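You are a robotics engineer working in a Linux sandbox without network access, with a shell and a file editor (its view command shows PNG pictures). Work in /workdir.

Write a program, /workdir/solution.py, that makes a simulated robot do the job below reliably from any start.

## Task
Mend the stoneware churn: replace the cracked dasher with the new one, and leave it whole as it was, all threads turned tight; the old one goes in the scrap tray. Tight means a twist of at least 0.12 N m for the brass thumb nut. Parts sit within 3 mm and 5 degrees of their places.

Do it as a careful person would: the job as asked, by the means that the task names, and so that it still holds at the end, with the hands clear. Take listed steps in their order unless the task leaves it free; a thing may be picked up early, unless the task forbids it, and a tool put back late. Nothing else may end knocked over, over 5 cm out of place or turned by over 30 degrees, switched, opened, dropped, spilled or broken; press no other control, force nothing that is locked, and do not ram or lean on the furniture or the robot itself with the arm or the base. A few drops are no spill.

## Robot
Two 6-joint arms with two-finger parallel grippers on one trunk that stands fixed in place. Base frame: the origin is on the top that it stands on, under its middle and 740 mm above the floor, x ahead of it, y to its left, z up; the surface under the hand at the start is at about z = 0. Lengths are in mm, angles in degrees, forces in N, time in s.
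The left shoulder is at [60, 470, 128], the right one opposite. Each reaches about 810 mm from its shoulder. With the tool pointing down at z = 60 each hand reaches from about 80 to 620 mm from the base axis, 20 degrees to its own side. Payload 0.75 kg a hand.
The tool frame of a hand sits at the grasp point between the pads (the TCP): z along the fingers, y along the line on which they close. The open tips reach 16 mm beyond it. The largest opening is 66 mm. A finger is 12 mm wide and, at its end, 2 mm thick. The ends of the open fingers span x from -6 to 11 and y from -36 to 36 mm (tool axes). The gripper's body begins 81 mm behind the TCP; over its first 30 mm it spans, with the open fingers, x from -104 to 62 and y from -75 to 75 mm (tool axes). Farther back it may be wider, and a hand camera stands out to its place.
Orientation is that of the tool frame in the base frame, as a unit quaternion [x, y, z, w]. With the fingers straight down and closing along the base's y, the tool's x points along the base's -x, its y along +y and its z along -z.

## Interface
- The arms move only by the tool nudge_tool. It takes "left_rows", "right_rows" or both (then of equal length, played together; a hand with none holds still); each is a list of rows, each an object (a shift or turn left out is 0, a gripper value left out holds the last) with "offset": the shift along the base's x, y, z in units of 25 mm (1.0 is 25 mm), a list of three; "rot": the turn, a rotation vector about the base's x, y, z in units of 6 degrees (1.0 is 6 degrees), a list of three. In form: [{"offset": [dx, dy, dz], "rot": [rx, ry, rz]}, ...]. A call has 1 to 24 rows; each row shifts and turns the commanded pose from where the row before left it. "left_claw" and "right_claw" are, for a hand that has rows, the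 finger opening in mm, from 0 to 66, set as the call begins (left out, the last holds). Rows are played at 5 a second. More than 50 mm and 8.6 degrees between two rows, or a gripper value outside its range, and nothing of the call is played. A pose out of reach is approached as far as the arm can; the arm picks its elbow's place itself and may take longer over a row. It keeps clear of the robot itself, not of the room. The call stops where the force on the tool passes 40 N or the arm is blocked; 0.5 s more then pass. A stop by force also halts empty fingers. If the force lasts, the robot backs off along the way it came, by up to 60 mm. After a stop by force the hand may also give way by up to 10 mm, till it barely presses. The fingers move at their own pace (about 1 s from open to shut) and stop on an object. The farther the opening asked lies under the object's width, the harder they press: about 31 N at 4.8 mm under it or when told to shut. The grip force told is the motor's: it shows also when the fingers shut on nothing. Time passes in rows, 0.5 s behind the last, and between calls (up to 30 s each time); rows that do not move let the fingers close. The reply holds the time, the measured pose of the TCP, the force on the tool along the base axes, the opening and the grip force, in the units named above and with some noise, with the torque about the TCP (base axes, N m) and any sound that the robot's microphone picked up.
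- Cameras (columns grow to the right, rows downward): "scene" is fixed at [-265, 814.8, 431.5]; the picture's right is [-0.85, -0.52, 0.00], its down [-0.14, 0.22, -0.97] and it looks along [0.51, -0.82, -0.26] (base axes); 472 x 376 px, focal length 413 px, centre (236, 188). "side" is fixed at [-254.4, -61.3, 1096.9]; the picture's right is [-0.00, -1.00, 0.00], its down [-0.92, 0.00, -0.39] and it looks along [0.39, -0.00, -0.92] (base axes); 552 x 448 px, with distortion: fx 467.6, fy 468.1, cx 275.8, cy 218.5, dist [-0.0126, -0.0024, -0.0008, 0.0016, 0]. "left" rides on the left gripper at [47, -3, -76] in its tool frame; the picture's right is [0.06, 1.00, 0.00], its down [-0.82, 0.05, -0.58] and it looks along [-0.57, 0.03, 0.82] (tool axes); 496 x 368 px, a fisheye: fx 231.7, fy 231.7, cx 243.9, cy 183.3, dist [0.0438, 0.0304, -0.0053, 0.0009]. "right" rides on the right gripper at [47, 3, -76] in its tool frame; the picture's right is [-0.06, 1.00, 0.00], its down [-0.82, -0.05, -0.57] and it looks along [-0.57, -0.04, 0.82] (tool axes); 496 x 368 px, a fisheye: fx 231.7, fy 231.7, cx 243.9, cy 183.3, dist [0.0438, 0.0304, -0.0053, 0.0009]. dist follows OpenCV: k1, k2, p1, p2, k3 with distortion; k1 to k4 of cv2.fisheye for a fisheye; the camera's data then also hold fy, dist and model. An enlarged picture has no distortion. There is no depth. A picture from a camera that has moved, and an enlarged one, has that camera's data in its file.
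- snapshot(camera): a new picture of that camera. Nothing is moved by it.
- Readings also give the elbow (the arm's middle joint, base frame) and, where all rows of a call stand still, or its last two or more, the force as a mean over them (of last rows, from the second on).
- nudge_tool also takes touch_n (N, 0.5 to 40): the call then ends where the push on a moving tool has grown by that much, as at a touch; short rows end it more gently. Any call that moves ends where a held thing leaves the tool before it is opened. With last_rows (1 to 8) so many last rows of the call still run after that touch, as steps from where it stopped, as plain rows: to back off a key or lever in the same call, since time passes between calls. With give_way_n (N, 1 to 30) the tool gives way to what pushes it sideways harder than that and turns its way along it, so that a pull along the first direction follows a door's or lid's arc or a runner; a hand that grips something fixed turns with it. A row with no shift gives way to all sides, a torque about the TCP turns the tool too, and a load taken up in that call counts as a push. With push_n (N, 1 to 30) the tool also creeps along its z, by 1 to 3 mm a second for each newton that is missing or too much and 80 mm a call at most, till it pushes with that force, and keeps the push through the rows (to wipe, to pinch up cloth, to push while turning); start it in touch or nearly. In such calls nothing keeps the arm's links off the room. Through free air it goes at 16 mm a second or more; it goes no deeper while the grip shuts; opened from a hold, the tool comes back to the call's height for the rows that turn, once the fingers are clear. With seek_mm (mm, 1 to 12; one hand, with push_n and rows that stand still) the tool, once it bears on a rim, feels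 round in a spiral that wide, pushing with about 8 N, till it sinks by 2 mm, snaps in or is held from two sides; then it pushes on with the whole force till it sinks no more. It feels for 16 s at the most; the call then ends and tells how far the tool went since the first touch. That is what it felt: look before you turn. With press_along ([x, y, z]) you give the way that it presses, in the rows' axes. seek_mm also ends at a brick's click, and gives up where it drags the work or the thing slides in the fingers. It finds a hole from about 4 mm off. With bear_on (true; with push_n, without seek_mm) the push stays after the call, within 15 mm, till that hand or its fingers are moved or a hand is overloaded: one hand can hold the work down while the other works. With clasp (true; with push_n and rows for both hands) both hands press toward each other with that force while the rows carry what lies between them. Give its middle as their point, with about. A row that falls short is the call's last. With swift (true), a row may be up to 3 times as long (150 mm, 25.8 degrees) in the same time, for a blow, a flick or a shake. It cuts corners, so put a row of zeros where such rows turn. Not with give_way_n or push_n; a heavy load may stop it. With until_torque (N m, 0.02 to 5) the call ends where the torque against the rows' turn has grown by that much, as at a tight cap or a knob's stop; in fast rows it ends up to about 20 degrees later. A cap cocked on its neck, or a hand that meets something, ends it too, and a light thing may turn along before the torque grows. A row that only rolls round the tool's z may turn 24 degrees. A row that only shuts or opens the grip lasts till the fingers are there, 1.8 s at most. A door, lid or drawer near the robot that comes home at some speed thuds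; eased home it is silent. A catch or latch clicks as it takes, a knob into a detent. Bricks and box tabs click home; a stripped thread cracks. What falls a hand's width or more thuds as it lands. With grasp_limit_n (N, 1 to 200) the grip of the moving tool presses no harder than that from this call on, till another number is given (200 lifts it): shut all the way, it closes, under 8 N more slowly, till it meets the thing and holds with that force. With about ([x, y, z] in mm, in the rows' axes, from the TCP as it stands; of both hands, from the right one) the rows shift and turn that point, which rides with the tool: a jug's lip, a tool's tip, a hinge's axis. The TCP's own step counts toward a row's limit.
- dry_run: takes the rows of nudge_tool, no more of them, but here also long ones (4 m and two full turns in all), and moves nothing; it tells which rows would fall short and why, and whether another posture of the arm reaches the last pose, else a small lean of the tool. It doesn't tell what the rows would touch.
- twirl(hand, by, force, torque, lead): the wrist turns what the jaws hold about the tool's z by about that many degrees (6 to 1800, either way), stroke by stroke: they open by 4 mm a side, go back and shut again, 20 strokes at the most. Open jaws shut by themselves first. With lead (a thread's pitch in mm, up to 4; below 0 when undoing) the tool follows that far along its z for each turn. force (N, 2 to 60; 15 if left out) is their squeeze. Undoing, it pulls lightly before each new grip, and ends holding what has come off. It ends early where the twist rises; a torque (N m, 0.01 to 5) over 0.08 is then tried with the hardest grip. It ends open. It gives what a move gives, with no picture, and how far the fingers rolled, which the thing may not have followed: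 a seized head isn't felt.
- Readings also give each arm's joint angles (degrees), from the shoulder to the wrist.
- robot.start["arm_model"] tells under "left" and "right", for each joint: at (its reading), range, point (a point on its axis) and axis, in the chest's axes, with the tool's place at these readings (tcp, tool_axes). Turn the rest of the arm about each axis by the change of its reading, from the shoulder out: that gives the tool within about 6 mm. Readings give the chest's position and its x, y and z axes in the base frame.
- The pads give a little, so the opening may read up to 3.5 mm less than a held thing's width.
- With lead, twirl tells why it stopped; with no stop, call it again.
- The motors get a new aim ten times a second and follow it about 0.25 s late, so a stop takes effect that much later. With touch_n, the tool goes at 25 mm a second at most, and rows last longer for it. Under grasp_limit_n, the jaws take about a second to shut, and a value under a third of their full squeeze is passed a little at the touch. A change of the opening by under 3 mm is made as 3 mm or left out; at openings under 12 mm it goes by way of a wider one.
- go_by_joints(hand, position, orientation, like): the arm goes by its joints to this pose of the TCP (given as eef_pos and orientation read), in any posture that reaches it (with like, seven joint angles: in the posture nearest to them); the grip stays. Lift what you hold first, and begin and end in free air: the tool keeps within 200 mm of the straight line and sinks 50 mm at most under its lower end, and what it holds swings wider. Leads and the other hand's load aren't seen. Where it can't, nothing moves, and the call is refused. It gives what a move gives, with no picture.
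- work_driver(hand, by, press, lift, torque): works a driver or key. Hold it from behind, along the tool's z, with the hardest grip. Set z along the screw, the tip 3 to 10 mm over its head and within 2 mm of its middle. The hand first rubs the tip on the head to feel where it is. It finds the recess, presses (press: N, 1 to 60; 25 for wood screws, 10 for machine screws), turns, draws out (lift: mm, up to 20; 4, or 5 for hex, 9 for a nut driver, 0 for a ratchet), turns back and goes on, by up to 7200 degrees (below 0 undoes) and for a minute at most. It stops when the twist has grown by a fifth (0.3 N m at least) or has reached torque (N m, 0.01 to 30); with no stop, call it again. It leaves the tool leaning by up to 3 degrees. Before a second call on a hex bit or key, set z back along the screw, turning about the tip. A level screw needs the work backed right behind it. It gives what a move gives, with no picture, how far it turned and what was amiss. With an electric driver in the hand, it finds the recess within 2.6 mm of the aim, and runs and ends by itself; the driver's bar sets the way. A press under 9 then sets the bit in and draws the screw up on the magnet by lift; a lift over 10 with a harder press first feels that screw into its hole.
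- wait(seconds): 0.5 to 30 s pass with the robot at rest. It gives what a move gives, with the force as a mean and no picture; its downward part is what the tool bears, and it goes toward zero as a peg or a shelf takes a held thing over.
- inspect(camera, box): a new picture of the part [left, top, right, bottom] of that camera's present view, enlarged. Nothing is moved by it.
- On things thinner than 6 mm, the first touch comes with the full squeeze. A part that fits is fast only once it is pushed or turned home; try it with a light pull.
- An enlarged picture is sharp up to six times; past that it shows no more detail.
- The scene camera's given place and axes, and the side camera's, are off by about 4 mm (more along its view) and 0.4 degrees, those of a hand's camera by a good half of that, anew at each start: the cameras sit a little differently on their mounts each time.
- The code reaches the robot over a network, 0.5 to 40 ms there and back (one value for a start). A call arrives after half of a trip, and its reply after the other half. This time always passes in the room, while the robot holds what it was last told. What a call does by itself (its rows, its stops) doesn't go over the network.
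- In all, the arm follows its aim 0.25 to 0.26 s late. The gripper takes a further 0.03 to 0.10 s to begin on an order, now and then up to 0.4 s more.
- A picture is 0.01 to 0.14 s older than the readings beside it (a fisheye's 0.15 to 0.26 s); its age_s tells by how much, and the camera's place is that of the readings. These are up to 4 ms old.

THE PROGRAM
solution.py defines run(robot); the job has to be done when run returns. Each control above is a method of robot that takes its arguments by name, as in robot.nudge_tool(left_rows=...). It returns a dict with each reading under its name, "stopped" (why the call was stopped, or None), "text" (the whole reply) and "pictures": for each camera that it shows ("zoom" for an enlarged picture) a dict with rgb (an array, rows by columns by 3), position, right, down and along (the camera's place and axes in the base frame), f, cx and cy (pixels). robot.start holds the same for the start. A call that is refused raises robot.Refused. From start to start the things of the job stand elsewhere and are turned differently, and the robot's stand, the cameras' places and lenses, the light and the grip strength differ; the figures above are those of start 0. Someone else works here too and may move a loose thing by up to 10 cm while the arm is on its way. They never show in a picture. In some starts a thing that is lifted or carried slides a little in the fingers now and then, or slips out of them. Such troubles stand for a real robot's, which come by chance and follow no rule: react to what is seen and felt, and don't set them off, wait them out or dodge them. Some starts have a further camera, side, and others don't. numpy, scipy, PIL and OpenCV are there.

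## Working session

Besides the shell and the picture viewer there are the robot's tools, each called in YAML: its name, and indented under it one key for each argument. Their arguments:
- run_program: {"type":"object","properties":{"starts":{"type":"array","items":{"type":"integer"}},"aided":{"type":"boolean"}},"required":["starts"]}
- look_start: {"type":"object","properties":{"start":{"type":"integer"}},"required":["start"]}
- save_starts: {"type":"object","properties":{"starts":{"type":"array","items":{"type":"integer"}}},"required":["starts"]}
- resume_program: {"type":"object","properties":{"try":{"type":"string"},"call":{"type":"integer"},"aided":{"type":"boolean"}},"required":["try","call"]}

Start 0 reads:
t: 0.0
left_eef_pos: [365.6, 398.8, 284.3]
left_orientation: [0.0, 1.0, 0.001, -0.005]
left_force: [-0.3, -0.1, 1.2]
left_wrist_torque: [0.01, -0.03, 0.01]
left_opening: 66.0
left_grip_force: 0.0
left_joint angles: [13.1, -7.4, 0.0, 87.6, 0.0, 100.4, 13.0]
left_elbow: [79.9, 464.9, 432.9]
right_eef_pos: [300.4, -469.7, 326.0]
right_orientation: [0.001, 1.0, 0.001, -0.003]
right_force: [-0.6, -0.6, -0.7]
right_wrist_torque: [-0.04, -0.03, 0.0]
right_opening: 66.0
right_grip_force: 0.1
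right_joint angles: [0.0, -19.2, 0.0, 90.8, 0.1, 108.9, 0.1]
right_elbow: [16.9, -470.0, 430.9]
chest position: [-0.1, -0.0, 128.0]
chest axes: [[1.0, 0.0, 0.0], [0.0, 1.0, 0.0], [0.0, 0.0, 1.0]]
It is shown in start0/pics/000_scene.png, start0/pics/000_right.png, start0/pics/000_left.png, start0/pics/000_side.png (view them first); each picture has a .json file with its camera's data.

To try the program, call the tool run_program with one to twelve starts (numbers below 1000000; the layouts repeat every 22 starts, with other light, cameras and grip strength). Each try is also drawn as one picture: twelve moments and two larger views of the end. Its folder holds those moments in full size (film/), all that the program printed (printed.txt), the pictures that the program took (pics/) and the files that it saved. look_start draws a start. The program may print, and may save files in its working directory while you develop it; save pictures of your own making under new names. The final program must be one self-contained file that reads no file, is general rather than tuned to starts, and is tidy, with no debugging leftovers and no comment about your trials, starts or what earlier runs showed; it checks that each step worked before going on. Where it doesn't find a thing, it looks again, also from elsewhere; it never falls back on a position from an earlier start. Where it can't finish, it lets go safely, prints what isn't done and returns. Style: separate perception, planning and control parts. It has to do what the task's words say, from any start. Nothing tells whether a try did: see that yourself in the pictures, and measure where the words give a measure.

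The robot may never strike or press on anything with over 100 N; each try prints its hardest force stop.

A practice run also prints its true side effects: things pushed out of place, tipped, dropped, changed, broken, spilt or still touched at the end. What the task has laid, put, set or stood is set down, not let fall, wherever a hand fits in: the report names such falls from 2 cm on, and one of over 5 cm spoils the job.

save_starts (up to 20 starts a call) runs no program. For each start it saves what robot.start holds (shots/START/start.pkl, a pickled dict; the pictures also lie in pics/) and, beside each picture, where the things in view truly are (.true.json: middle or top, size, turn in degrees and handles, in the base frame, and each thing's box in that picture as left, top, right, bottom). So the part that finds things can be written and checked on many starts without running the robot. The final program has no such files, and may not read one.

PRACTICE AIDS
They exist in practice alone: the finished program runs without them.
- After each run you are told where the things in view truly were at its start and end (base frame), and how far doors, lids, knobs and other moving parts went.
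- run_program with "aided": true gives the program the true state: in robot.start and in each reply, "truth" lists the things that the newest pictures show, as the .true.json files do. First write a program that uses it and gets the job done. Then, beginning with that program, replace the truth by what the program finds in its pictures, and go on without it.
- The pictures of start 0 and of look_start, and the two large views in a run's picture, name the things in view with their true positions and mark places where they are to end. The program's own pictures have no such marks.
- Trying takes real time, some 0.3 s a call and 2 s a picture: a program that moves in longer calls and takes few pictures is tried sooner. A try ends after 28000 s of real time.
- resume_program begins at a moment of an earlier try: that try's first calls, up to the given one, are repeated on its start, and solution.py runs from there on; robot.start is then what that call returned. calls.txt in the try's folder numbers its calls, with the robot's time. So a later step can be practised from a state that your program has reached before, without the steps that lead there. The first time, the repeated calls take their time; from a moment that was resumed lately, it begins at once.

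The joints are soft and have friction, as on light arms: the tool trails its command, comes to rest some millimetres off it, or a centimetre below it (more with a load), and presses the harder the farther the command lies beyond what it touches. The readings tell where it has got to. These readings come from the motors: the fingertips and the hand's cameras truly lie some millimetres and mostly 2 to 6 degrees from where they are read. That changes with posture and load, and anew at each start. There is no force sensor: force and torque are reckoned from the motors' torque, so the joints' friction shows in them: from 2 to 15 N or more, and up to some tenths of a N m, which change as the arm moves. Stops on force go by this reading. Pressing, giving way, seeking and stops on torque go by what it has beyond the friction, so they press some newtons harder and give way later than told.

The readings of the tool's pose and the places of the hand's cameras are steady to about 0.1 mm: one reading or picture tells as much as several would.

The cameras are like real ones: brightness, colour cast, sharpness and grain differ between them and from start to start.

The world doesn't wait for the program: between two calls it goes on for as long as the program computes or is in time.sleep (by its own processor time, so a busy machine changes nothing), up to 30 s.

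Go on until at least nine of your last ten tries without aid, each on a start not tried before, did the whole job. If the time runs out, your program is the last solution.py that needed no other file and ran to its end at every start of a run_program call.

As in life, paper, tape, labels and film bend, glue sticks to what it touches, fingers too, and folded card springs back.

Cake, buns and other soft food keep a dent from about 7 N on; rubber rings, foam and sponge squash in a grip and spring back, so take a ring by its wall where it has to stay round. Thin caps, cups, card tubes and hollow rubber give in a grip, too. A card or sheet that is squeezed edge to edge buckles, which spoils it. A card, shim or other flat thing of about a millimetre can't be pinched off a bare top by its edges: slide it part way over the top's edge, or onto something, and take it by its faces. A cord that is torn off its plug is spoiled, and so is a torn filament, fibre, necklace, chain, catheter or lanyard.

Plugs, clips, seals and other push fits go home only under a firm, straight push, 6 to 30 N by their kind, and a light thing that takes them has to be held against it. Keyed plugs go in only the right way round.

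```bash
cd /workdir; ls -laR . | head -60; cat start0/pics/*.json; nproc; free -g; python3 -V; python3 -c "import cv2, scipy, numpy; print(cv2.__version__, scipy.__version__, numpy.__version__)"; pip list 2>/dev/null
```

```text
.:
total 16
drwxr-xr-x  4 agent agent 4096 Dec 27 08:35 .
drwxr-xr-x 22 root  root  4096 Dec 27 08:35 ..
drwxr-xr-x  2 agent agent 4096 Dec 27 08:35 pics
drwxr-xr-x  3 agent agent 4096 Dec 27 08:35 start0

./pics:
total 8
drwxr-xr-x 2 agent agent 4096 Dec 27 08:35 .
drwxr-xr-x 4 agent agent 4096 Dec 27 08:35 ..

./start0:
total 12
drwxr-xr-x 3 agent agent 4096 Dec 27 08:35 .
drwxr-xr-x 4 agent agent 4096 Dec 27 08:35 ..
drwxr-xr-x 2 agent agent 4096 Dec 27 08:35 pics

./start0/pics:
total 1072
drwxr-xr-x 2 agent agent   4096 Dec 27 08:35 .
drwxr-xr-x 3 agent agent   4096 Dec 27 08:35 ..
-rw-r--r-- 1 agent agent    271 Jan  1  1970 000_left.json
-rw-r--r-- 1 agent agent 230883 Jan  1  1970 000_left.png
-rw-r--r-- 1 agent agent    272 Jan  1  1970 000_right.json
-rw-r--r-- 1 agent agent 239465 Jan  1  1970 000_right.png
-rw-r--r-- 1 agent agent    197 Jan  1  1970 000_scene.json
-rw-r--r-- 1 agent agent 261632 Jan  1  1970 000_scene.png
-rw-r--r-- 1 agent agent    272 Jan  1  1970 000_side.json
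-rw-r--r-- 1 agent agent 335807 Jan  1  1970 000_side.png
{"position": [319.5, 395.7, 360.0], "right": [-0.0607, 0.9981, 0.0031], "down": [0.8212, 0.0482, 0.5686], "along": [0.5674, 0.0371, -0.8226], "f": 231.7, "cx": 243.9, "cy": 183.3, "fy": 231.7, "dist": [0.0438, 0.0304, -0.0053, 0.0009], "model": "fisheye", "age_s": 0.252}{"position": [254.8, -467.2, 401.5], "right": [0.0608, 0.9982, 0.0021], "down": [0.8197, -0.0511, 0.5703], "along": [0.5695, -0.033, -0.8214], "f": 231.7, "cx": 243.9, "cy": 183.3, "fy": 231.7, "dist": [0.0438, 0.0304, -0.0053, 0.0009], "model": "fisheye", "age_s": 0.252}{"position": [-265.0, 814.8, 431.5], "right": [-0.8517, -0.5241, 0.0], "down": [-0.1353, 0.2199, -0.9661], "along": [0.5063, -0.8228, -0.2581], "f": 413.0, "cx": 236.0, "cy": 188.0, "age_s": 0.018}{"position": [-254.4, -61.3, 1096.9], "right": [-0.001, -1.0, 0.0], "down": [-0.922, 0.0009, -0.3873], "along": [0.3873, -0.0004, -0.922], "f": 467.6, "cx": 275.8, "cy": 218.5, "fy": 468.1, "dist": [-0.0126, -0.0024, -0.0008, 0.0016, 0], "model": "radial", "age_s": 0.036}2
               total        used        free      shared  buff/cache   available
Mem:               3           0           3           0           0           3
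Swap:              0           0           0
Python 3.13.15
4.12.0 1.16.1 2.3.5
```

View /workdir/start0/pics/000_scene.png

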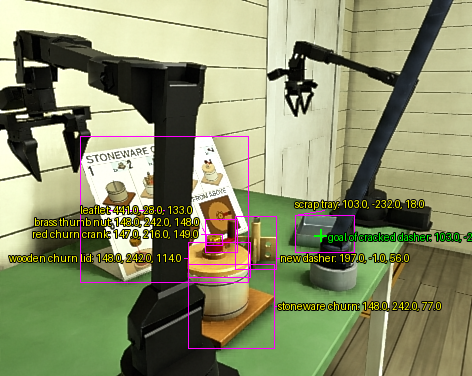

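View /workdir/start0/pics/000_side.png

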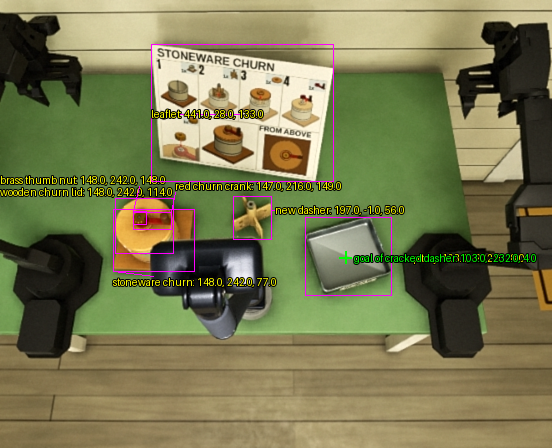

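View /workdir/start0/pics/000_left.png

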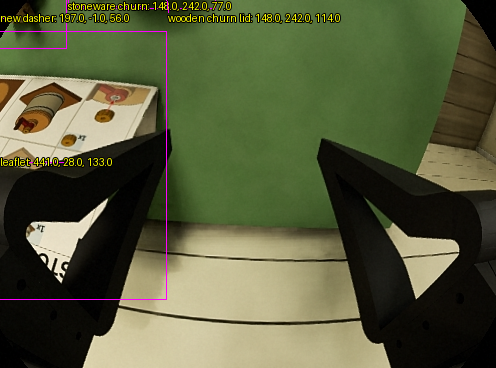

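View /workdir/start0/pics/000_right.png

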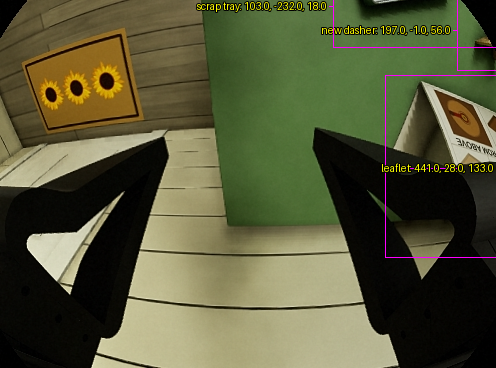

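save_starts:
  starts: [0,1,2,3,4,5,6,7,8,9,10,11,12,13,14,15,16,17,18,19]

```text
shots/0: start.pkl, pics/000_scene.true.json, pics/000_right.true.json, pics/000_left.true.json, pics/000_side.true.json
shots/1: start.pkl, pics/000_scene.true.json, pics/000_right.true.json, pics/000_left.true.json, pics/000_side.true.json
shots/2: start.pkl, pics/000_scene.true.json, pics/000_right.true.json, pics/000_left.true.json, pics/000_side.true.json
shots/3: start.pkl, pics/000_scene.true.json, pics/000_right.true.json, pics/000_left.true.json, pics/000_side.true.json
shots/4: start.pkl, pics/000_scene.true.json, pics/000_right.true.json, pics/000_left.true.json, pics/000_side.true.json
shots/5: start.pkl, pics/000_scene.true.json, pics/000_right.true.json, pics/000_left.true.json, pics/000_side.true.json
shots/6: start.pkl, pics/000_scene.true.json, pics/000_right.true.json, pics/000_left.true.json, pics/000_side.true.json
shots/7: start.pkl, pics/000_scene.true.json, pics/000_right.true.json, pics/000_left.true.json, pics/000_side.true.json
shots/8: start.pkl, pics/000_scene.true.json, pics/000_right.true.json, pics/000_left.true.json, pics/000_side.true.json
shots/9: start.pkl, pics/000_scene.true.json, pics/000_right.true.json, pics/000_left.true.json, pics/000_side.true.json
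shots/10: start.pkl, pics/000_scene.true.json, pics/000_right.true.json, pics/000_left.true.json, pics/000_side.true.json
shots/11: start.pkl, pics/000_scene.true.json, pics/000_right.true.json, pics/000_left.true.json, pics/000_side.true.json
shots/12: start.pkl, pics/000_scene.true.json, pics/000_right.true.json, pics/000_left.true.json, pics/000_side.true.json
shots/13: start.pkl, pics/000_scene.true.json, pics/000_right.true.json, pics/000_left.true.json, pics/000_side.true.json
shots/14: start.pkl, pics/000_scene.true.json, pics/000_right.true.json, pics/000_left.true.json, pics/000_side.true.json
shots/15: start.pkl, pics/000_scene.true.json, pics/000_right.true.json, pics/000_left.true.json, pics/000_side.true.json
shots/16: start.pkl, pics/000_scene.true.json, pics/000_right.true.json, pics/000_left.true.json, pics/000_side.true.json
shots/17: start.pkl, pics/000_scene.true.json, pics/000_right.true.json, pics/000_left.true.json, pics/000_side.true.json
shots/18: start.pkl, pics/000_scene.true.json, pics/000_right.true.json, pics/000_left.true.json, pics/000_side.true.json
shots/19: start.pkl, pics/000_scene.true.json, pics/000_right.true.json, pics/000_left.true.json, pics/000_side.true.json
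```

save_starts:
  starts: [20,21,22,23,24,25,26,27,28,29,30,31,32,33,34,35,36,37,38,39]

```text
shots/20: start.pkl, pics/000_scene.true.json, pics/000_right.true.json, pics/000_left.true.json, pics/000_side.true.json
shots/21: start.pkl, pics/000_scene.true.json, pics/000_right.true.json, pics/000_left.true.json, pics/000_side.true.json
shots/22: start.pkl, pics/000_scene.true.json, pics/000_right.true.json, pics/000_left.true.json, pics/000_side.true.json
shots/23: start.pkl, pics/000_scene.true.json, pics/000_right.true.json, pics/000_left.true.json, pics/000_side.true.json
shots/24: start.pkl, pics/000_scene.true.json, pics/000_right.true.json, pics/000_left.true.json, pics/000_side.true.json
shots/25: start.pkl, pics/000_scene.true.json, pics/000_right.true.json, pics/000_left.true.json, pics/000_side.true.json
shots/26: start.pkl, pics/000_scene.true.json, pics/000_right.true.json, pics/000_left.true.json, pics/000_side.true.json
shots/27: start.pkl, pics/000_scene.true.json, pics/000_right.true.json, pics/000_left.true.json, pics/000_side.true.json
shots/28: start.pkl, pics/000_scene.true.json, pics/000_right.true.json, pics/000_left.true.json, pics/000_side.true.json
shots/29: start.pkl, pics/000_scene.true.json, pics/000_right.true.json, pics/000_left.true.json, pics/000_side.true.json
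shots/30: start.pkl, pics/000_scene.true.json, pics/000_right.true.json, pics/000_left.true.json, pics/000_side.true.json
shots/31: start.pkl, pics/000_scene.true.json, pics/000_right.true.json, pics/000_left.true.json, pics/000_side.true.json
shots/32: start.pkl, pics/000_scene.true.json, pics/000_right.true.json, pics/000_left.true.json, pics/000_side.true.json
shots/33: start.pkl, pics/000_scene.true.json, pics/000_right.true.json, pics/000_left.true.json, pics/000_side.true.json
shots/34: start.pkl, pics/000_scene.true.json, pics/000_right.true.json, pics/000_left.true.json, pics/000_side.true.json
shots/35: start.pkl, pics/000_scene.true.json, pics/000_right.true.json, pics/000_left.true.json, pics/000_side.true.json
shots/36: start.pkl, pics/000_scene.true.json, pics/000_right.true.json, pics/000_left.true.json, pics/000_side.true.json
shots/37: start.pkl, pics/000_scene.true.json, pics/000_right.true.json, pics/000_left.true.json, pics/000_side.true.json
shots/38: start.pkl, pics/000_scene.true.json, pics/000_right.true.json, pics/000_left.true.json, pics/000_side.true.json
shots/39: start.pkl, pics/000_scene.true.json, pics/000_right.true.json, pics/000_left.true.json, pics/000_side.true.json
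```

```bash
cd /workdir; ls -R shots/0; cat shots/0/pics/000_side.true.json; echo; python3 -c "
import pickle
s=pickle.load(open('shots/0/start.pkl','rb'))
for k,v in s.items():
    if k=='pictures':
        for c,p in v.items(): print(c,{a:(b if a!='rgb' else b.shape) for a,b in p.items()})
    else: print(k,':',v)
"
```

```text
shots/0:
pics
start.pkl

shots/0/pics:
000_left.json
000_left.png
000_left.true.json
000_right.json
000_right.png
000_right.true.json
000_scene.json
000_scene.png
000_scene.true.json
000_side.json
000_side.png
000_side.true.json
{"time_s": 0.0, "things": [{"name": "stoneware churn", "centre": [148.0, 242.0, 77.0], "size": [180.0, 160.0, 153.0], "yaw": -92.0, "tilt": 0, "foot_top_z": [0.0, 153.0], "box": [113, 209, 194, 271]}, {"name": "new dasher", "centre": [197.0, -1.0, 56.0], "size": [100.0, 100.0, 111.0], "yaw": -63.0, "tilt": 0, "foot_top_z": [0.0, 111.0], "box": [233, 196, 271, 239]}, {"name": "wooden churn lid", "centre": [148.0, 242.0, 114.0], "size": [132.0, 132.0, 28.0], "yaw": -92.0, "tilt": 0, "foot_top_z": [100.0, 128.0], "box": [115, 198, 173, 253]}, {"name": "red churn crank", "centre": [147.0, 216.0, 149.0], "size": [81.0, 35.0, 42.0], "yaw": -92.0, "tilt": 3, "foot_top_z": [126.0, 172.0], "box": [133, 212, 171, 229]}, {"name": "brass thumb nut", "centre": [148.0, 242.0, 148.0], "size": [27.0, 27.0, 12.0], "yaw": -92.0, "tilt": 0, "foot_top_z": [142.0, 154.0], "box": [133, 211, 146, 224]}, {"name": "crock scrap", "top": [103.0, -232.0, 4.0], "size": [164.0, 144.0], "yaw": -74.0}, {"name": "leaflet", "centre": [441.0, 28.0, 133.0], "size": [420.0, 193.0, 265.0], "yaw": -100.0, "tilt": 0, "foot_top_z": [0.0, 265.0], "box": [151, 44, 333, 181]}, {"name": "scrap tray", "centre": [103.0, -232.0, 18.0], "size": [170.0, 150.0, 35.0],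 "yaw": -74.0, "tilt": 0, "foot_top_z": [0.0, 35.0], "box": [305, 217, 391, 295]}]}
stopped : None
text : t: 0.0
left_eef_pos: [365.6, 398.8, 284.3]
left_orientation: [0.0, 1.0, 0.001, -0.005]
left_force: [-0.3, -0.1, 1.2]
left_wrist_torque: [0.01, -0.03, 0.01]
left_opening: 66.0
left_grip_force: 0.0
left_joint angles: [13.1, -7.4, 0.0, 87.6, 0.0, 100.4, 13.0]
left_elbow: [79.9, 464.9, 432.9]
right_eef_pos: [300.4, -469.7, 326.0]
right_orientation: [0.001, 1.0, 0.001, -0.003]
right_force: [-0.6, -0.6, -0.7]
right_wrist_torque: [-0.04, -0.03, 0.0]
right_opening: 66.0
right_grip_force: 0.1
right_joint angles: [0.0, -19.2, 0.0, 90.8, 0.1, 108.9, 0.1]
right_elbow: [16.9, -470.0, 430.9]
chest position: [-0.1, -0.0, 128.0]
chest axes: [[1.0, 0.0, 0.0], [0.0, 1.0, 0.0], [0.0, 0.0, 1.0]]
t : 0.0
left_eef_pos : [365.6, 398.8, 284.3]
left_orientation : [0.0, 1.0, 0.001, -0.005]
left_force : [-0.3, -0.1, 1.2]
left_wrist_torque : [0.01, -0.03, 0.01]
left_opening : 66.0
left_grip_force : 0.0
left_joint angles : [13.1, -7.4, 0.0, 87.6, 0.0, 100.4, 13.0]
left_elbow : [79.9, 464.9, 432.9]
right_eef_pos : [300.4, -469.7, 326.0]
right_orientation : [0.001, 1.0, 0.001, -0.003]
right_force : [-0.6, -0.6, -0.7]
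right_wrist_torque : [-0.04, -0.03, 0.0]
right_opening : 66.0
right_grip_force : 0.1
right_joint angles : [0.0, -19.2, 0.0, 90.8, 0.1, 108.9, 0.1]
right_elbow : [16.9, -470.0, 430.9]
chest position : [-0.1, -0.0, 128.0]
chest axes : [[1.0, 0.0, 0.0], [0.0, 1.0, 0.0], [0.0, 0.0, 1.0]]
scene {'position': array([-265. ,  814.8,  431.5]), 'right': array([-0.8517, -0.5241,  0.    ]), 'down': array([-0.1353,  0.2199, -0.9661]), 'along': array([ 0.5063, -0.8228, -0.2581]), 'f': 413.0, 'cx': 236.0, 'cy': 188.0, 'age_s': 0.018, 'rgb': (376, 472, 3)}
right {'position': array([ 254.8, -467.2,  401.5]), 'right': array([0.0608, 0.9982, 0.0021]), 'down': array([ 0.8197, -0.0511,  0.5703]), 'along': array([ 0.5695, -0.033 , -0.8214]), 'f': 231.7, 'cx': 243.9, 'cy': 183.3, 'fy': 231.7, 'dist': array([ 0.0438,  0.0304, -0.0053,  0.0009]), 'model': 'fisheye', 'age_s': 0.252, 'rgb': (368, 496, 3)}
left {'position': array([319.5, 395.7, 360. ]), 'right': array([-0.0607,  0.9981,  0.0031]), 'down': array([0.8212, 0.0482, 0.5686]), 'along': array([ 0.5674,  0.0371, -0.8226]), 'f': 231.7, 'cx': 243.9, 'cy': 183.3, 'fy': 231.7, 'dist': array([ 0.0438,  0.0304, -0.0053,  0.0009]), 'model': 'fisheye', 'age_s': 0.252, 'rgb': (368, 496, 3)}
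side {'position': array([-254.4,  -61.3, 1096.9]), 'right': array([-0.001, -1.   ,  0.   ]), 'down': array([-9.220e-01,  9.000e-04, -3.873e-01]), 'along': array([ 3.873e-01, -4.000e-04, -9.220e-01]), 'f': 467.6, 'cx': 275.8, 'cy': 218.5, 'fy': 468.1, 'dist': array([-0.0126, -0.0024, -0.0008,  0.0016,  0.    ]), 'model': 'radial', 'age_s': 0.036, 'rgb': (448, 552, 3)}
arm_model : {'left': {'at': [13.11, -7.38, 0.0, 87.64, 0.03, 100.36, 13.04], 'range': [[-175.0, 175.0], [-104.0, 70.0], [0.0, 0.0], [2.0, 178.0], [-175.0, 175.0], [-105.0, 126.0], [-175.0, 175.0]], 'point': [[60.0, 470.0, -48.0], [60.0, 470.0, 0.0], [60.0, 470.0, 0.0], [80.0, 465.3, 305.2], [272.0, 420.7, 339.0], [367.9, 398.3, 356.0], [366.8, 398.5, 251.2]], 'axis': [[0.0, 0.0, -1.0], [0.2267, 0.974, 0.0], [0.0, 0.0, 0.0], [0.2267, 0.974, 0.0], [-0.9599, 0.2235, -0.1692], [0.2268, 0.9739, -0.0006], [0.0107, -0.0019, 0.9999]], 'slides': [False, False, False, False, False, False, False], 'tcp': [365.9, 398.7, 156.2], 'tool_axes': [[-1.0, 0.0004, 0.0099], [0.0004, 1.0, 0.0019], [-0.0099, 0.0019, -1.0]]}, 'right': {'at': [-0.01, -19.22, 0.0, 90.76, 0.09, 108.92, 0.11], 'range': [[-175.0, 175.0], [-104.0, 70.0], [0.0, 0.0], [2.0, 178.0], [-175.0, 175.0], [-105.0, 126.0], [-175.0, 175.0]], 'point': [[60.0, -470.0, -48.0], [60.0, -470.0, 0.0], [60.0, -470.0, 0.0], [17.5, -470.0, 302.9], [207.2, -470.0, 366.2], [302.1, -470.1, 397.9], [301.2, -469.9, 293.1]], 'axis': [[0.0, 0.0, 1.0], [0.0003, 1.0, 0.0], [0.0, 0.0, 0.0], [0.0003, 1.0, 0.0], [0.9486, -0.0002, 0.3166], [-0.0002, 1.0, 0.0015], [-0.0081, 0.0015, -1.0]], 'slides': [False, False, False, False, False, False, False], 'tcp': [300.5, -469.8, 198.2], 'tool_axes': [[-1.0, 0.0025, 0.0073], [0.0025, 1.0, 0.0014], [-0.0073, 0.0015, -1.0]]}}
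```

```bash
cd /workdir; mkdir -p tools view; cat > tools/summ.py <<'E'
import pickle, json, glob, numpy as np
for i in range(40):
    s=pickle.load(open(f'shots/{i}/start.pkl','rb'))
    th={}
    for f in glob.glob(f'shots/{i}/pics/*.true.json'):
        for t in json.load(open(f))['things']: th[t['name']]=t
    print(i, list(s['pictures']), s['left_eef_pos'], s['right_eef_pos'], s['chest position'], s['pictures']['scene']['position'], s['pictures'].get('side',{}).get('position'))
    for n,t in th.items():
        if n in('crock scrap',): continue
        print('    ',n,t.get('centre',t.get('top')),t['size'],t['yaw'],t.get('tilt'),t.get('foot_top_z'))
E
python3 tools/summ.py | head -210
```

```text
0 ['scene', 'right', 'left', 'side'] [365.6, 398.8, 284.3] [300.4, -469.7, 326.0] [-0.1, -0.0, 128.0] [-265.   814.8  431.5] [-254.4  -61.3 1096.9]
     stoneware churn [148.0, 242.0, 77.0] [180.0, 160.0, 153.0] -92.0 0 [0.0, 153.0]
     new dasher [197.0, -1.0, 56.0] [100.0, 100.0, 111.0] -63.0 0 [0.0, 111.0]
     wooden churn lid [148.0, 242.0, 114.0] [132.0, 132.0, 28.0] -92.0 0 [100.0, 128.0]
     red churn crank [147.0, 216.0, 149.0] [81.0, 35.0, 42.0] -92.0 3 [126.0, 172.0]
     brass thumb nut [148.0, 242.0, 148.0] [27.0, 27.0, 12.0] -92.0 0 [142.0, 154.0]
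     leaflet [441.0, 28.0, 133.0] [420.0, 193.0, 265.0] -100.0 0 [0.0, 265.0]
     scrap tray [103.0, -232.0, 18.0] [170.0, 150.0, 35.0] -74.0 0 [0.0, 35.0]
1 ['scene', 'right', 'left', 'side'] [316.4, 160.5, 283.8] [280.9, -74.5, 303.7] [-0.0, -0.2, 127.8] [-401.  -650.   571.8] [  51.6 -211.8 1080.2]
     stoneware churn [214.0, 99.0, 77.0] [180.0, 160.0, 153.0] -96.0 0 [0.0, 153.0]
     new dasher [37.0, -135.0, 56.0] [100.0, 100.0, 111.0] 46.0 0 [0.0, 111.0]
     wooden churn lid [214.0, 99.0, 114.0] [132.0, 132.0, 28.0] -96.0 0 [100.0, 128.0]
     red churn crank [211.0, 73.0, 149.0] [81.0, 35.0, 42.0] -96.0 3 [126.0, 172.0]
     brass thumb nut [214.0, 99.0, 148.0] [27.0, 27.0, 12.0] -96.0 0 [142.0, 154.0]
     leaflet [534.0, 63.0, 133.0] [420.0, 193.0, 265.0] -94.0 0 [0.0, 265.0]
     scrap tray [227.0, -171.0, 18.0] [170.0, 150.0, 35.0] -85.0 0 [0.0, 35.0]
2 ['scene', 'right', 'left', 'side'] [279.9, 76.9, 282.9] [315.7, -161.5, 283.5] [-0.1, -0.0, 127.8] [-593.7  363.1  560.2] [ -96.9   -5.6 1082.2]
     stoneware churn [184.0, 65.0, 77.0] [180.0, 160.0, 153.0] -19.0 0 [0.0, 153.0]
     new dasher [31.0, -269.0, 56.0] [100.0, 100.0, 111.0] -153.0 0 [0.0, 111.0]
     wooden churn lid [184.0, 65.0, 114.0] [132.0, 132.0, 28.0] -19.0 0 [100.0, 128.0]
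     red churn crank [209.0, 56.0, 149.0] [81.0, 35.0, 42.0] -19.0 3 [126.0, 172.0]
     brass thumb nut [184.0, 65.0, 148.0] [27.0, 27.0, 12.0] -19.0 0 [142.0, 154.0]
     leaflet [489.0, 125.0, 133.0] [420.0, 193.0, 265.0] -78.0 0 [0.0, 265.0]
     scrap tray [246.0, -313.0, 18.0] [170.0, 150.0, 35.0] -87.0 0 [0.0, 35.0]
3 ['scene', 'right', 'left', 'side'] [276.0, 90.2, 282.4] [316.8, -158.0, 283.4] [0.1, 0.2, 128.0] [-596.8 1008.4  612. ] [  -4.7  170.5 1128.3]
     stoneware churn [216.0, 49.0, 77.0] [180.0, 160.0, 153.0] -130.0 0 [0.0, 153.0]
     new dasher [81.0, -260.0, 56.0] [100.0, 100.0, 111.0] 62.0 0 [0.0, 111.0]
     wooden churn lid [216.0, 49.0, 114.0] [132.0, 132.0, 28.0] -130.0 0 [100.0, 128.0]
     red churn crank [199.0, 28.0, 149.0] [81.0, 35.0, 42.0] -130.0 3 [126.0, 172.0]
     brass thumb nut [216.0, 49.0, 148.0] [27.0, 27.0, 12.0] -130.0 0 [142.0, 154.0]
     scrap tray [272.0, -216.0, 18.0] [170.0, 150.0, 35.0] -77.0 0 [0.0, 35.0]
     leaflet [495.0, 211.0, 133.0] [420.0, 193.0, 265.0] -99.0 0 [0.0, 265.0]
4 ['scene', 'right', 'left', 'side'] [300.7, 469.7, 325.8] [259.5, -328.7, 330.6] [-0.0, 0.2, 127.9] [-657.4 1110.1  654.2] [-297.6  166.3 1529.9]
     stoneware churn [189.0, -11.0, 77.0] [180.0, 160.0, 153.0] -119.0 0 [0.0, 153.0]
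     new dasher [13.0, -255.0, 56.0] [100.0, 100.0, 111.0] -14.0 0 [0.0, 111.0]
     wooden churn lid [189.0, -11.0, 114.0] [132.0, 132.0, 28.0] -119.0 0 [100.0, 128.0]
     red churn crank [176.0, -34.0, 149.0] [81.0, 35.0, 42.0] -119.0 3 [126.0, 172.0]
     brass thumb nut [189.0, -11.0, 148.0] [27.0, 27.0, 12.0] -119.0 0 [142.0, 154.0]
     scrap tray [295.0, -293.0, 18.0] [170.0, 150.0, 35.0] -59.0 0 [0.0, 35.0]
5 ['scene', 'right', 'left', 'side'] [283.1, 65.3, 283.1] [358.6, -291.7, 284.5] [-0.1, -0.1, 128.0] [-322.2  679.1  579.5] [  52.2 -114.3 1119.3]
     stoneware churn [258.0, 7.0, 77.0] [180.0, 160.0, 153.0] -112.0 0 [0.0, 153.0]
     new dasher [59.0, -173.0, 56.0] [100.0, 100.0, 111.0] 128.0 0 [0.0, 111.0]
     wooden churn lid [258.0, 7.0, 114.0] [132.0, 132.0, 28.0] -112.0 0 [100.0, 128.0]
     red churn crank [249.0, -18.0, 149.0] [81.0, 35.0, 42.0] -112.0 3 [126.0, 172.0]
     brass thumb nut [258.0, 7.0, 148.0] [27.0, 27.0, 12.0] -112.0 0 [142.0, 154.0]
     leaflet [497.0, 127.0, 133.0] [420.0, 193.0, 265.0] -90.0 0 [0.0, 265.0]
     scrap tray [274.0, -250.0, 18.0] [170.0, 150.0, 35.0] -108.0 0 [0.0, 35.0]
6 ['scene', 'right', 'left', 'side'] [274.6, 316.6, 343.1] [300.5, -470.1, 326.5] [-0.1, 0.1, 128.1] [-423.3  706.   504.6] [-309.3  158.3 1447.8]
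     stoneware churn [97.0, 177.0, 77.0] [180.0, 160.0, 153.0] -146.0 0 [0.0, 153.0]
     new dasher [0.0, -232.0, 56.0] [100.0, 100.0, 111.0] 46.0 0 [0.0, 111.0]
     wooden churn lid [97.0, 177.0, 114.0] [132.0, 132.0, 28.0] -146.0 0 [100.0, 128.0]
     red churn crank [75.0, 162.0, 149.0] [81.0, 35.0, 42.0] -146.0 3 [126.0, 172.0]
     brass thumb nut [97.0, 177.0, 148.0] [27.0, 27.0, 12.0] -146.0 0 [142.0, 154.0]
     leaflet [391.0, 140.0, 133.0] [420.0, 193.0, 265.0] -102.0 0 [0.0, 265.0]
     scrap tray [200.0, -216.0, 18.0] [170.0, 150.0, 35.0] -122.0 0 [0.0, 35.0]
7 ['scene', 'right', 'left', 'side'] [309.0, 172.6, 283.1] [287.0, -43.6, 281.9] [-0.1, -0.0, 128.2] [-461.4 -675.2  550. ] [-156.2  140.1 1073.9]
     stoneware churn [218.0, 118.0, 77.0] [180.0, 160.0, 153.0] -60.0 0 [0.0, 153.0]
     new dasher [-3.0, -199.0, 56.0] [100.0, 100.0, 111.0] -86.0 0 [0.0, 111.0]
     wooden churn lid [218.0, 118.0, 114.0] [132.0, 132.0, 28.0] -60.0 0 [100.0, 128.0]
     red churn crank [232.0, 95.0, 149.0] [81.0, 35.0, 42.0] -60.0 3 [126.0, 172.0]
     brass thumb nut [218.0, 118.0, 148.0] [27.0, 27.0, 12.0] -60.0 0 [142.0, 154.0]
     leaflet [463.0, 119.0, 133.0] [420.0, 193.0, 265.0] -89.0 0 [0.0, 265.0]
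     scrap tray [167.0, -213.0, 18.0] [170.0, 150.0, 35.0] -98.0 0 [0.0, 35.0]
8 ['scene', 'right', 'left', 'side'] [321.0, 150.0, 283.7] [270.1, -106.2, 283.2] [0.0, 0.1, 128.0] [-369.2  555.9  555.3] [-117.4  164.9  998.1]
     stoneware churn [208.0, 70.0, 77.0] [180.0, 160.0, 153.0] -62.0 0 [0.0, 153.0]
     new dasher [39.0, -247.0, 56.0] [100.0, 100.0, 111.0] 108.0 0 [0.0, 111.0]
     wooden churn lid [208.0, 70.0, 114.0] [132.0, 132.0, 28.0] -62.0 0 [100.0, 128.0]
     red churn crank [221.0, 46.0, 149.0] [81.0, 35.0, 42.0] -62.0 3 [126.0, 172.0]
     brass thumb nut [208.0, 70.0, 148.0] [27.0, 27.0, 12.0] -62.0 0 [142.0, 154.0]
     scrap tray [242.0, -155.0, 18.0] [170.0, 150.0, 35.0] -91.0 0 [0.0, 35.0]
     leaflet [477.0, -33.0, 133.0] [420.0, 193.0, 265.0] -97.0 0 [0.0, 265.0]
9 ['scene', 'right', 'left', 'side'] [287.0, 45.5, 282.5] [339.2, -306.9, 284.3] [-0.1, -0.2, 128.1] [-526.4  405.2  442.3] [ -35.2  -26.1 1055.1]
     stoneware churn [215.0, 8.0, 77.0] [180.0, 160.0, 153.0] -101.0 0 [0.0, 153.0]
     new dasher [37.0, -141.0, 56.0] [100.0, 100.0, 111.0] -98.0 0 [0.0, 111.0]
     wooden churn lid [215.0, 8.0, 114.0] [132.0, 132.0, 28.0] -101.0 0 [100.0, 128.0]
     red churn crank [210.0, -18.0, 149.0] [81.0, 35.0, 42.0] -101.0 3 [126.0, 172.0]
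     brass thumb nut [215.0, 8.0, 148.0] [27.0, 27.0, 12.0] -101.0 0 [142.0, 154.0]
     leaflet [508.0, -178.0, 133.0] [420.0, 193.0, 265.0] -85.0 0 [0.0, 265.0]
     scrap tray [236.0, -295.0, 18.0] [170.0, 150.0, 35.0] -88.0 0 [0.0, 35.0]
10 ['scene', 'right', 'left', 'side'] [324.0, 144.0, 283.2] [278.5, -81.4, 282.8] [0.2, -0.2, 128.0] [-664.6  838.9  572.4] [  97.6 -198.2 1059.6]
     stoneware churn [212.0, 85.0, 77.0] [180.0, 160.0, 153.0] -149.0 0 [0.0, 153.0]
     new dasher [6.0, -188.0, 56.0] [100.0, 100.0, 111.0] -19.0 0 [0.0, 111.0]
     wooden churn lid [212.0, 85.0, 114.0] [132.0, 132.0, 28.0] -149.0 0 [100.0, 128.0]
     red churn crank [189.0, 71.0, 149.0] [81.0, 35.0, 42.0] -149.0 3 [126.0, 172.0]
     brass thumb nut [212.0, 85.0, 148.0] [27.0, 27.0, 12.0] -149.0 0 [142.0, 154.0]
     leaflet [520.0, 45.0, 133.0] [420.0, 193.0, 265.0] -84.0 0 [0.0, 265.0]
     scrap tray [221.0, -164.0, 18.0] [170.0, 150.0, 35.0] -113.0 0 [0.0, 35.0]
11 ['scene', 'right', 'left', 'side'] [329.4, 320.9, 284.8] [300.7, -469.9, 325.5] [0.1, -0.0, 128.1] [-850.  1187.6  830.2] [ -98.1   93.9 1111.1]
     stoneware churn [203.0, 184.0, 77.0] [180.0, 160.0, 153.0] -138.0 0 [0.0, 153.0]
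     new dasher [39.0, -206.0, 56.0] [100.0, 100.0, 111.0] -22.0 0 [0.0, 111.0]
     wooden churn lid [203.0, 184.0, 114.0] [132.0, 132.0, 28.0] -138.0 0 [100.0, 128.0]
     red churn crank [183.0, 166.0, 149.0] [81.0, 35.0, 42.0] -138.0 3 [126.0, 172.0]
     brass thumb nut [203.0, 184.0, 148.0] [27.0, 27.0, 12.0] -138.0 0 [142.0, 154.0]
     leaflet [448.0, 124.0, 133.0] [420.0, 193.0, 265.0] -92.0 0 [0.0, 265.0]
     scrap tray [262.0, -236.0, 18.0] [170.0, 150.0, 35.0] -98.0 0 [0.0, 35.0]
12 ['scene', 'right', 'left', 'side'] [283.7, 213.1, 308.2] [283.0, -66.5, 282.7] [-0.2, -0.1, 128.3] [ 873.6 -501.2  485.9] [ 347.2  -38.  1097.8]
     stoneware churn [179.0, -38.0, 77.0] [180.0, 160.0, 153.0] 142.0 0 [0.0, 153.0]
     new dasher [295.0, 268.0, 56.0] [100.0, 100.0, 111.0] 80.0 0 [0.0, 111.0]
     wooden churn lid [179.0, -38.0, 114.0] [132.0, 132.0, 28.0] 142.0 0 [100.0, 128.0]
     red churn crank [158.0, -22.0, 149.0] [81.0, 35.0, 42.0] 142.0 3 [126.0, 172.0]
     brass thumb nut [179.0, -38.0, 148.0] [27.0, 27.0, 12.0] 142.0 0 [142.0, 154.0]
     scrap tray [133.0, 265.0, 18.0] [170.0, 150.0, 35.0] 98.0 0 [0.0, 35.0]
13 ['scene', 'right', 'left', 'side'] [303.5, 183.3, 283.6] [275.2, -92.0, 283.3] [-0.0, 0.1, 128.0] [-670.8 -851.8  697.4] [-101.2 -109.2 1057.7]
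     stoneware churn [226.0, 117.0, 77.0] [180.0, 160.0, 153.0] -101.0 0 [0.0, 153.0]
     new dasher [64.0, -241.0, 56.0] [100.0, 100.0, 111.0] 55.0 0 [0.0, 111.0]
     wooden churn lid [226.0, 117.0, 114.0] [132.0, 132.0, 28.0] -101.0 0 [100.0, 128.0]
     red churn crank [220.0, 91.0, 149.0] [81.0, 35.0, 42.0] -101.0 3 [126.0, 172.0]
     brass thumb nut [226.0, 117.0, 148.0] [27.0, 27.0, 12.0] -101.0 0 [142.0, 154.0]
     scrap tray [245.0, -234.0, 18.0] [170.0, 150.0, 35.0] -75.0 0 [0.0, 35.0]
     leaflet [502.0, 22.0, 133.0] [420.0, 193.0, 265.0] -102.0 0 [0.0, 265.0]
14 ['scene', 'right', 'left', 'side'] [276.6, 221.9, 329.6] [279.1, -79.9, 282.0] [-0.0, 0.1, 128.0] [-676.7  859.5  594.8] [ -42.3 -101.5 1090.4]
     stoneware churn [216.0, 124.0, 77.0] [180.0, 160.0, 153.0] -147.0 0 [0.0, 153.0]
     new dasher [38.0, -234.0, 56.0] [100.0, 100.0, 111.0] -42.0 0 [0.0, 111.0]
     wooden churn lid [216.0, 124.0, 114.0] [132.0, 132.0, 28.0] -147.0 0 [100.0, 128.0]
     red churn crank [194.0, 109.0, 149.0] [81.0, 35.0, 42.0] -147.0 3 [126.0, 172.0]
     brass thumb nut [216.0, 124.0, 148.0] [27.0, 27.0, 12.0] -147.0 0 [142.0, 154.0]
     scrap tray [236.0, -184.0, 18.0] [170.0, 150.0, 35.0] -120.0 0 [0.0, 35.0]
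     leaflet [506.0, 88.0, 133.0] [420.0, 193.0, 265.0] -90.0 0 [0.0, 265.0]
15 ['scene', 'right', 'left', 'side'] [282.6, 67.7, 282.4] [330.7, -256.6, 284.6] [0.0, -0.1, 128.0] [ 461.5 -717.   430.5] [ 307.3 -185.2 1014.6]
     stoneware churn [197.0, -111.0, 77.0] [180.0, 160.0, 153.0] 103.0 0 [0.0, 153.0]
     new dasher [114.0, 80.0, 56.0] [100.0, 100.0, 111.0] 82.0 0 [0.0, 111.0]
     wooden churn lid [197.0, -111.0, 114.0] [132.0, 132.0, 28.0] 103.0 0 [100.0, 128.0]
     red churn crank [191.0, -85.0, 149.0] [81.0, 35.0, 42.0] 103.0 3 [126.0, 172.0]
     brass thumb nut [197.0, -111.0, 148.0] [27.0, 27.0, 12.0] 103.0 0 [142.0, 154.0]
     scrap tray [68.0, 248.0, 18.0] [170.0, 150.0, 35.0] 83.0 0 [0.0, 35.0]
16 ['scene', 'right', 'left', 'side'] [276.5, 314.7, 362.7] [300.4, -470.1, 325.9] [0.1, -0.1, 127.9] [-332.5  699.1  465.7] [-157.3   57.2 1085.9]
     stoneware churn [74.0, 211.0, 77.0] [180.0, 160.0, 153.0] -73.0 0 [0.0, 153.0]
     new dasher [149.0, -47.0, 56.0] [100.0, 100.0, 111.0] -150.0 0 [0.0, 111.0]
     wooden churn lid [74.0, 211.0, 114.0] [132.0, 132.0, 28.0] -73.0 0 [100.0, 128.0]
     red churn crank [82.0, 186.0, 149.0] [81.0, 35.0, 42.0] -73.0 3 [126.0, 172.0]
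     brass thumb nut [74.0, 211.0, 148.0] [27.0, 27.0, 12.0] -73.0 0 [142.0, 154.0]
     leaflet [402.0, 174.0, 133.0] [420.0, 193.0, 265.0] -77.0 0 [0.0, 265.0]
     scrap tray [225.0, -264.0, 18.0] [170.0, 150.0, 35.0] -124.0 0 [0.0, 35.0]
17 ['scene', 'right', 'left', 'side'] [396.8, 470.4, 301.7] [348.8, -457.0, 305.3] [0.0, -0.1, 127.9] [802.7 656.1 554.9] [ 405.1  -61.9 1154.8]
     stoneware churn [106.0, -166.0, 77.0] [180.0, 160.0, 153.0] 97.0 0 [0.0, 153.0]
     new dasher [135.0, 20.0, 56.0] [100.0, 100.0, 111.0] -43.0 0 [0.0, 111.0]
     wooden churn lid [106.0, -166.0, 114.0] [132.0, 132.0, 28.0] 97.0 0 [100.0, 128.0]
     red churn crank [102.0, -139.0, 149.0] [81.0, 35.0, 42.0] 97.0 3 [126.0, 172.0]
     brass thumb nut [106.0, -166.0, 148.0] [27.0, 27.0, 12.0] 97.0 0 [142.0, 154.0]
18 ['scene', 'right', 'left', 'side'] [300.4, 188.2, 284.1] [283.5, -62.0, 282.0] [-0.0, 0.2, 127.8] [818.1 596.1 535.3] [  40.2   13.7 1115.4]
     stoneware churn [178.0, -57.0, 77.0] [180.0, 160.0, 153.0] 120.0 0 [0.0, 153.0]
     new dasher [219.0, 287.0, 56.0] [100.0, 100.0, 111.0] -21.0 0 [0.0, 111.0]
     wooden churn lid [178.0, -57.0, 114.0] [132.0, 132.0, 28.0] 120.0 0 [100.0, 128.0]
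     red churn crank [165.0, -34.0, 149.0] [81.0, 35.0, 42.0] 120.0 3 [126.0, 172.0]
     brass thumb nut [178.0, -57.0, 148.0] [27.0, 27.0, 12.0] 120.0 0 [142.0, 154.0]
     scrap tray [45.0, 232.0, 18.0] [170.0, 150.0, 35.0] 101.0 0 [0.0, 35.0]
19 ['scene', 'right', 'left', 'side'] [300.0, 470.1, 326.6] [273.0, -226.5, 337.9] [0.1, -0.1, 127.9] [ 633.3 -740.8  469. ] [ 386.2   83.5 1156.1]
     stoneware churn [193.0, -173.0, 77.0] [180.0, 160.0, 153.0] 55.0 0 [0.0, 153.0]
     new dasher [300.0, 119.0, 56.0] [100.0, 100.0, 111.0] 27.0 0 [0.0, 111.0]
     wooden churn lid [193.0, -173.0, 114.0] [132.0, 132.0, 28.0] 55.0 0 [100.0, 128.0]
     red churn crank [208.0, -151.0, 149.0] [81.0, 35.0, 42.0] 55.0 3 [126.0, 172.0]
     brass thumb nut [193.0, -173.0, 148.0] [27.0, 27.0, 12.0] 55.0 0 [142.0, 154.0]
     scrap tray [96.0, 246.0, 18.0] [170.0, 150.0, 35.0] 60.0 0 [0.0, 35.0]
20 ['scene', 'right', 'left', 'side'] [327.1, 137.0, 282.9] [272.4, -99.3, 283.5] [0.0, -0.1, 128.2] [-367.   579.4  401.7] [ -83.5  -82.5 1029.2]
     stoneware churn [177.0, 88.0, 77.0] [180.0, 160.0, 153.0] -106.0 0 [0.0, 153.0]
     new dasher [148.0, -96.0, 56.0] [100.0, 100.0, 111.0] 167.0 0 [0.0, 111.0]
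     wooden churn lid [177.0, 88.0, 114.0] [132.0, 132.0, 28.0] -106.0 0 [100.0, 128.0]
     red churn crank [170.0, 63.0, 149.0] [81.0, 35.0, 42.0] -106.0 3 [126.0, 172.0]
     brass thumb nut [177.0, 88.0, 148.0] [27.0, 27.0, 12.0] -106.0 0 [142.0, 154.0]
     leaflet [412.0, -11.0, 133.0] [420.0, 193.0, 265.0] -91.0 0 [0.0, 265.0]
     scrap tray [203.0, -277.0, 18.0] [170.0, 150.0, 35.0] -95.0 0 [0.0, 35.0]
21 ['scene', 'right', 'left', 'side'] [276.3, 89.6, 282.8] [324.7, -142.5, 283.1] [0.0, -0.0, 128.0] [-398.7 -813.   364.1] [-194.7  107.8 1076.7]
     stoneware churn [199.0, 78.0, 77.0] [180.0, 160.0, 153.0] -69.0 0 [0.0, 153.0]
     new dasher [86.0, -183.0, 56.0] [100.0, 100.0, 111.0] -74.0 0 [0.0, 111.0]
     wooden churn lid [199.0, 78.0, 114.0] [132.0, 132.0, 28.0] -69.0 0 [100.0, 128.0]
     red churn crank [208.0, 53.0, 149.0] [81.0, 35.0, 42.0] -69.0 3 [126.0, 172.0]
     brass thumb nut [199.0, 78.0, 148.0] [27.0, 27.0, 12.0] -69.0 0 [142.0, 154.0]
     leaflet [453.0, 140.0, 133.0] [420.0, 193.0, 265.0] -91.0 0 [0.0, 265.0]
     scrap tray [283.0, -289.0, 18.0] [170.0, 150.0, 35.0] -77.0 0 [0.0, 35.0]
22 ['scene', 'right', 'left', 'side'] [326.3, 431.3, 330.7] [300.5, -469.6, 326.4] [0.1, -0.1, 128.1] [ -620.4 -1001.8   684.9] [-139.2   -3.  1141.2]
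     stoneware churn [148.0, 242.0, 77.0] [180.0, 160.0, 153.0] -92.0 0 [0.0, 153.0]
     new dasher [197.0, -1.0, 56.0] [100.0, 100.0, 111.0] -63.0 0 [0.0, 111.0]
     wooden churn lid [148.0, 242.0, 114.0] [132.0, 132.0, 28.0] -92.0 0 [100.0, 128.0]
     red churn crank [147.0, 216.0, 149.0] [81.0, 35.0, 42.0] -92.0 3 [126.0, 172.0]
     brass thumb nut [148.0, 242.0, 148.0] [27.0, 27.0, 12.0] -92.0 0 [142.0, 154.0]
     scrap tray [103.0, -232.0, 18.0] [170.0, 150.0, 35.0] -74.0 0 [0.0, 35.0]
23 ['scene', 'right', 'left', 'side'] [314.9, 163.6, 283.7] [283.0, -65.4, 282.5] [0.0, -0.1, 128.1] [-433.1  587.2  560.2] [-121.2  395.8 1356.7]
     stoneware churn [214.0, 99.0, 77.0] [180.0, 160.0, 153.0] -96.0 0 [0.0, 153.0]
     new dasher [37.0, -135.0, 56.0] [100.0, 100.0, 111.0] 46.0 0 [0.0, 111.0]
     wooden churn lid [214.0, 99.0, 114.0] [132.0, 132.0, 28.0] -96.0 0 [100.0, 128.0]
     red churn crank [211.0, 73.0, 149.0] [81.0, 35.0, 42.0] -96.0 3 [126.0, 172.0]
     brass thumb nut [214.0, 99.0, 148.0] [27.0, 27.0, 12.0] -96.0 0 [142.0, 154.0]
     scrap tray [227.0, -172.0, 18.0] [170.0, 150.0, 35.0] -85.0 0 [0.0, 35.0]
     leaflet [534.0, 63.0, 133.0] [420.0, 193.0, 265.0] -94.0 0 [0.0, 265.0]
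24 ['scene', 'right', 'left', 'side'] [278.3, 82.5, 282.8] [334.1, -252.0, 284.0] [-0.0, -0.1, 128.0] [-201.4 -876.4  470.1] [ -57.4 -379.  1039.3]
     stoneware churn [184.0, 65.0, 77.0] [180.0, 160.0, 153.0] -19.0 0 [0.0, 153.0]
     new dasher [31.0, -269.0, 56.0] [100.0, 100.0, 111.0] -153.0 0 [0.0, 111.0]
     wooden churn lid [184.0, 65.0, 114.0] [132.0, 132.0, 28.0] -19.0 0 [100.0, 128.0]
     red churn crank [209.0, 56.0, 149.0] [81.0, 35.0, 42.0] -19.0 3 [126.0, 172.0]
     brass thumb nut [184.0, 65.0, 148.0] [27.0, 27.0, 12.0] -19.0 0 [142.0, 154.0]
     leaflet [489.0, 125.0, 133.0] [420.0, 193.0, 265.0] -78.0 0 [0.0, 265.0]
     scrap tray [246.0, -313.0, 18.0] [170.0, 150.0, 35.0] -87.0 0 [0.0, 35.0]
25 ['scene', 'right', 'left', 'side'] [277.3, 86.7, 282.6] [317.4, -156.8, 283.5] [-0.1, -0.0, 127.9] [-646.9 1460.6  633.6] [-223.6 -125.1 1068.9]
     stoneware churn [216.0, 49.0, 77.0] [180.0, 160.0, 153.0] -130.0 0 [0.0, 153.0]
     new dasher [81.0, -260.0, 56.0] [100.0, 100.0, 111.0] 62.0 0 [0.0, 111.0]
     wooden churn lid [216.0, 49.0, 114.0] [132.0, 132.0, 28.0] -130.0 0 [100.0, 128.0]
     red churn crank [199.0, 28.0, 149.0] [81.0, 35.0, 42.0] -130.0 3 [126.0, 172.0]
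     brass thumb nut [216.0, 49.0, 148.0] [27.0, 27.0, 12.0] -130.0 0 [142.0, 154.0]
     scrap tray [272.0, -216.0, 18.0] [170.0, 150.0, 35.0] -77.0 0 [0.0, 35.0]
     leaflet [495.0, 211.0, 133.0] [420.0, 193.0, 265.0] -99.0 0 [0.0, 265.0]
26 ['scene', 'right', 'left', 'side'] [301.1, 469.7, 325.8] [257.7, -329.8, 368.1] [-0.2, 0.0, 128.0] [-608.3 1651.4  477.7] [-176.9  136.2 1201.4]
     stoneware churn [189.0, -11.0, 77.0] [180.0, 160.0, 153.0] -119.0 0 [0.0, 153.0]
     new dasher [13.0, -255.0, 56.0] [100.0, 100.0, 111.0] -14.0 0 [0.0, 111.0]
     wooden churn lid [189.0, -11.0, 114.0] [132.0, 132.0, 28.0] -119.0 0 [100.0, 128.0]
     red churn crank [176.0, -34.0, 149.0] [81.0, 35.0, 42.0] -119.0 3 [126.0, 172.0]
     brass thumb nut [189.0, -11.0, 148.0] [27.0, 27.0, 12.0] -119.0 0 [142.0, 154.0]
     scrap tray [295.0, -293.0, 18.0] [170.0, 150.0, 35.0] -59.0 0 [0.0, 35.0]
27 ['scene', 'right', 'left', 'side'] [396.3, 469.6, 281.4] [291.2, -201.7, 284.3] [-0.1, -0.0, 128.0] [-572.8 1166.5  510.9] [ -69.2  174.1 1171.3]
     stoneware churn [258.0, 7.0, 77.0] [180.0, 160.0, 153.0] -111.0 0 [0.0, 153.0]
     new dasher [59.0, -173.0, 56.0] [100.0, 100.0, 111.0] 128.0 0 [0.0, 111.0]Exception ignored on flushing sys.stdout:
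BrokenPipeError: [Errno 32] Broken pipe
```

```bash
cd /workdir; cat > tools/mont.py <<'E'
import pickle, numpy as np, cv2, sys
def mont(cam, ids, name, cols=4, sc=1.0):
    ims=[]
    for i in ids:
        s=pickle.load(open(f'shots/{i}/start.pkl','rb'))
        im=s['pictures'][cam]['rgb'][:,:,::-1].copy()
        im=cv2.resize(im,None,fx=sc,fy=sc,interpolation=cv2.INTER_AREA)
        cv2.putText(im,str(i),(5,20),0,0.7,(0,255,255),2)
        ims.append(im)
    while len(ims)%cols: ims.append(np.zeros_like(ims[0]))
    cv2.imwrite(name,np.vstack([np.hstack(ims[r:r+cols]) for r in range(0,len(ims),cols)]))
mont('side',range(0,12),'view/side_a.png',4,0.9)
mont('side',range(12,24),'view/side_b.png',4,0.9)
mont('scene',range(0,12),'view/scene_a.png')
mont('scene',range(12,24),'view/scene_b.png')
E
python3 tools/mont.py
```

```text
(no output)
```

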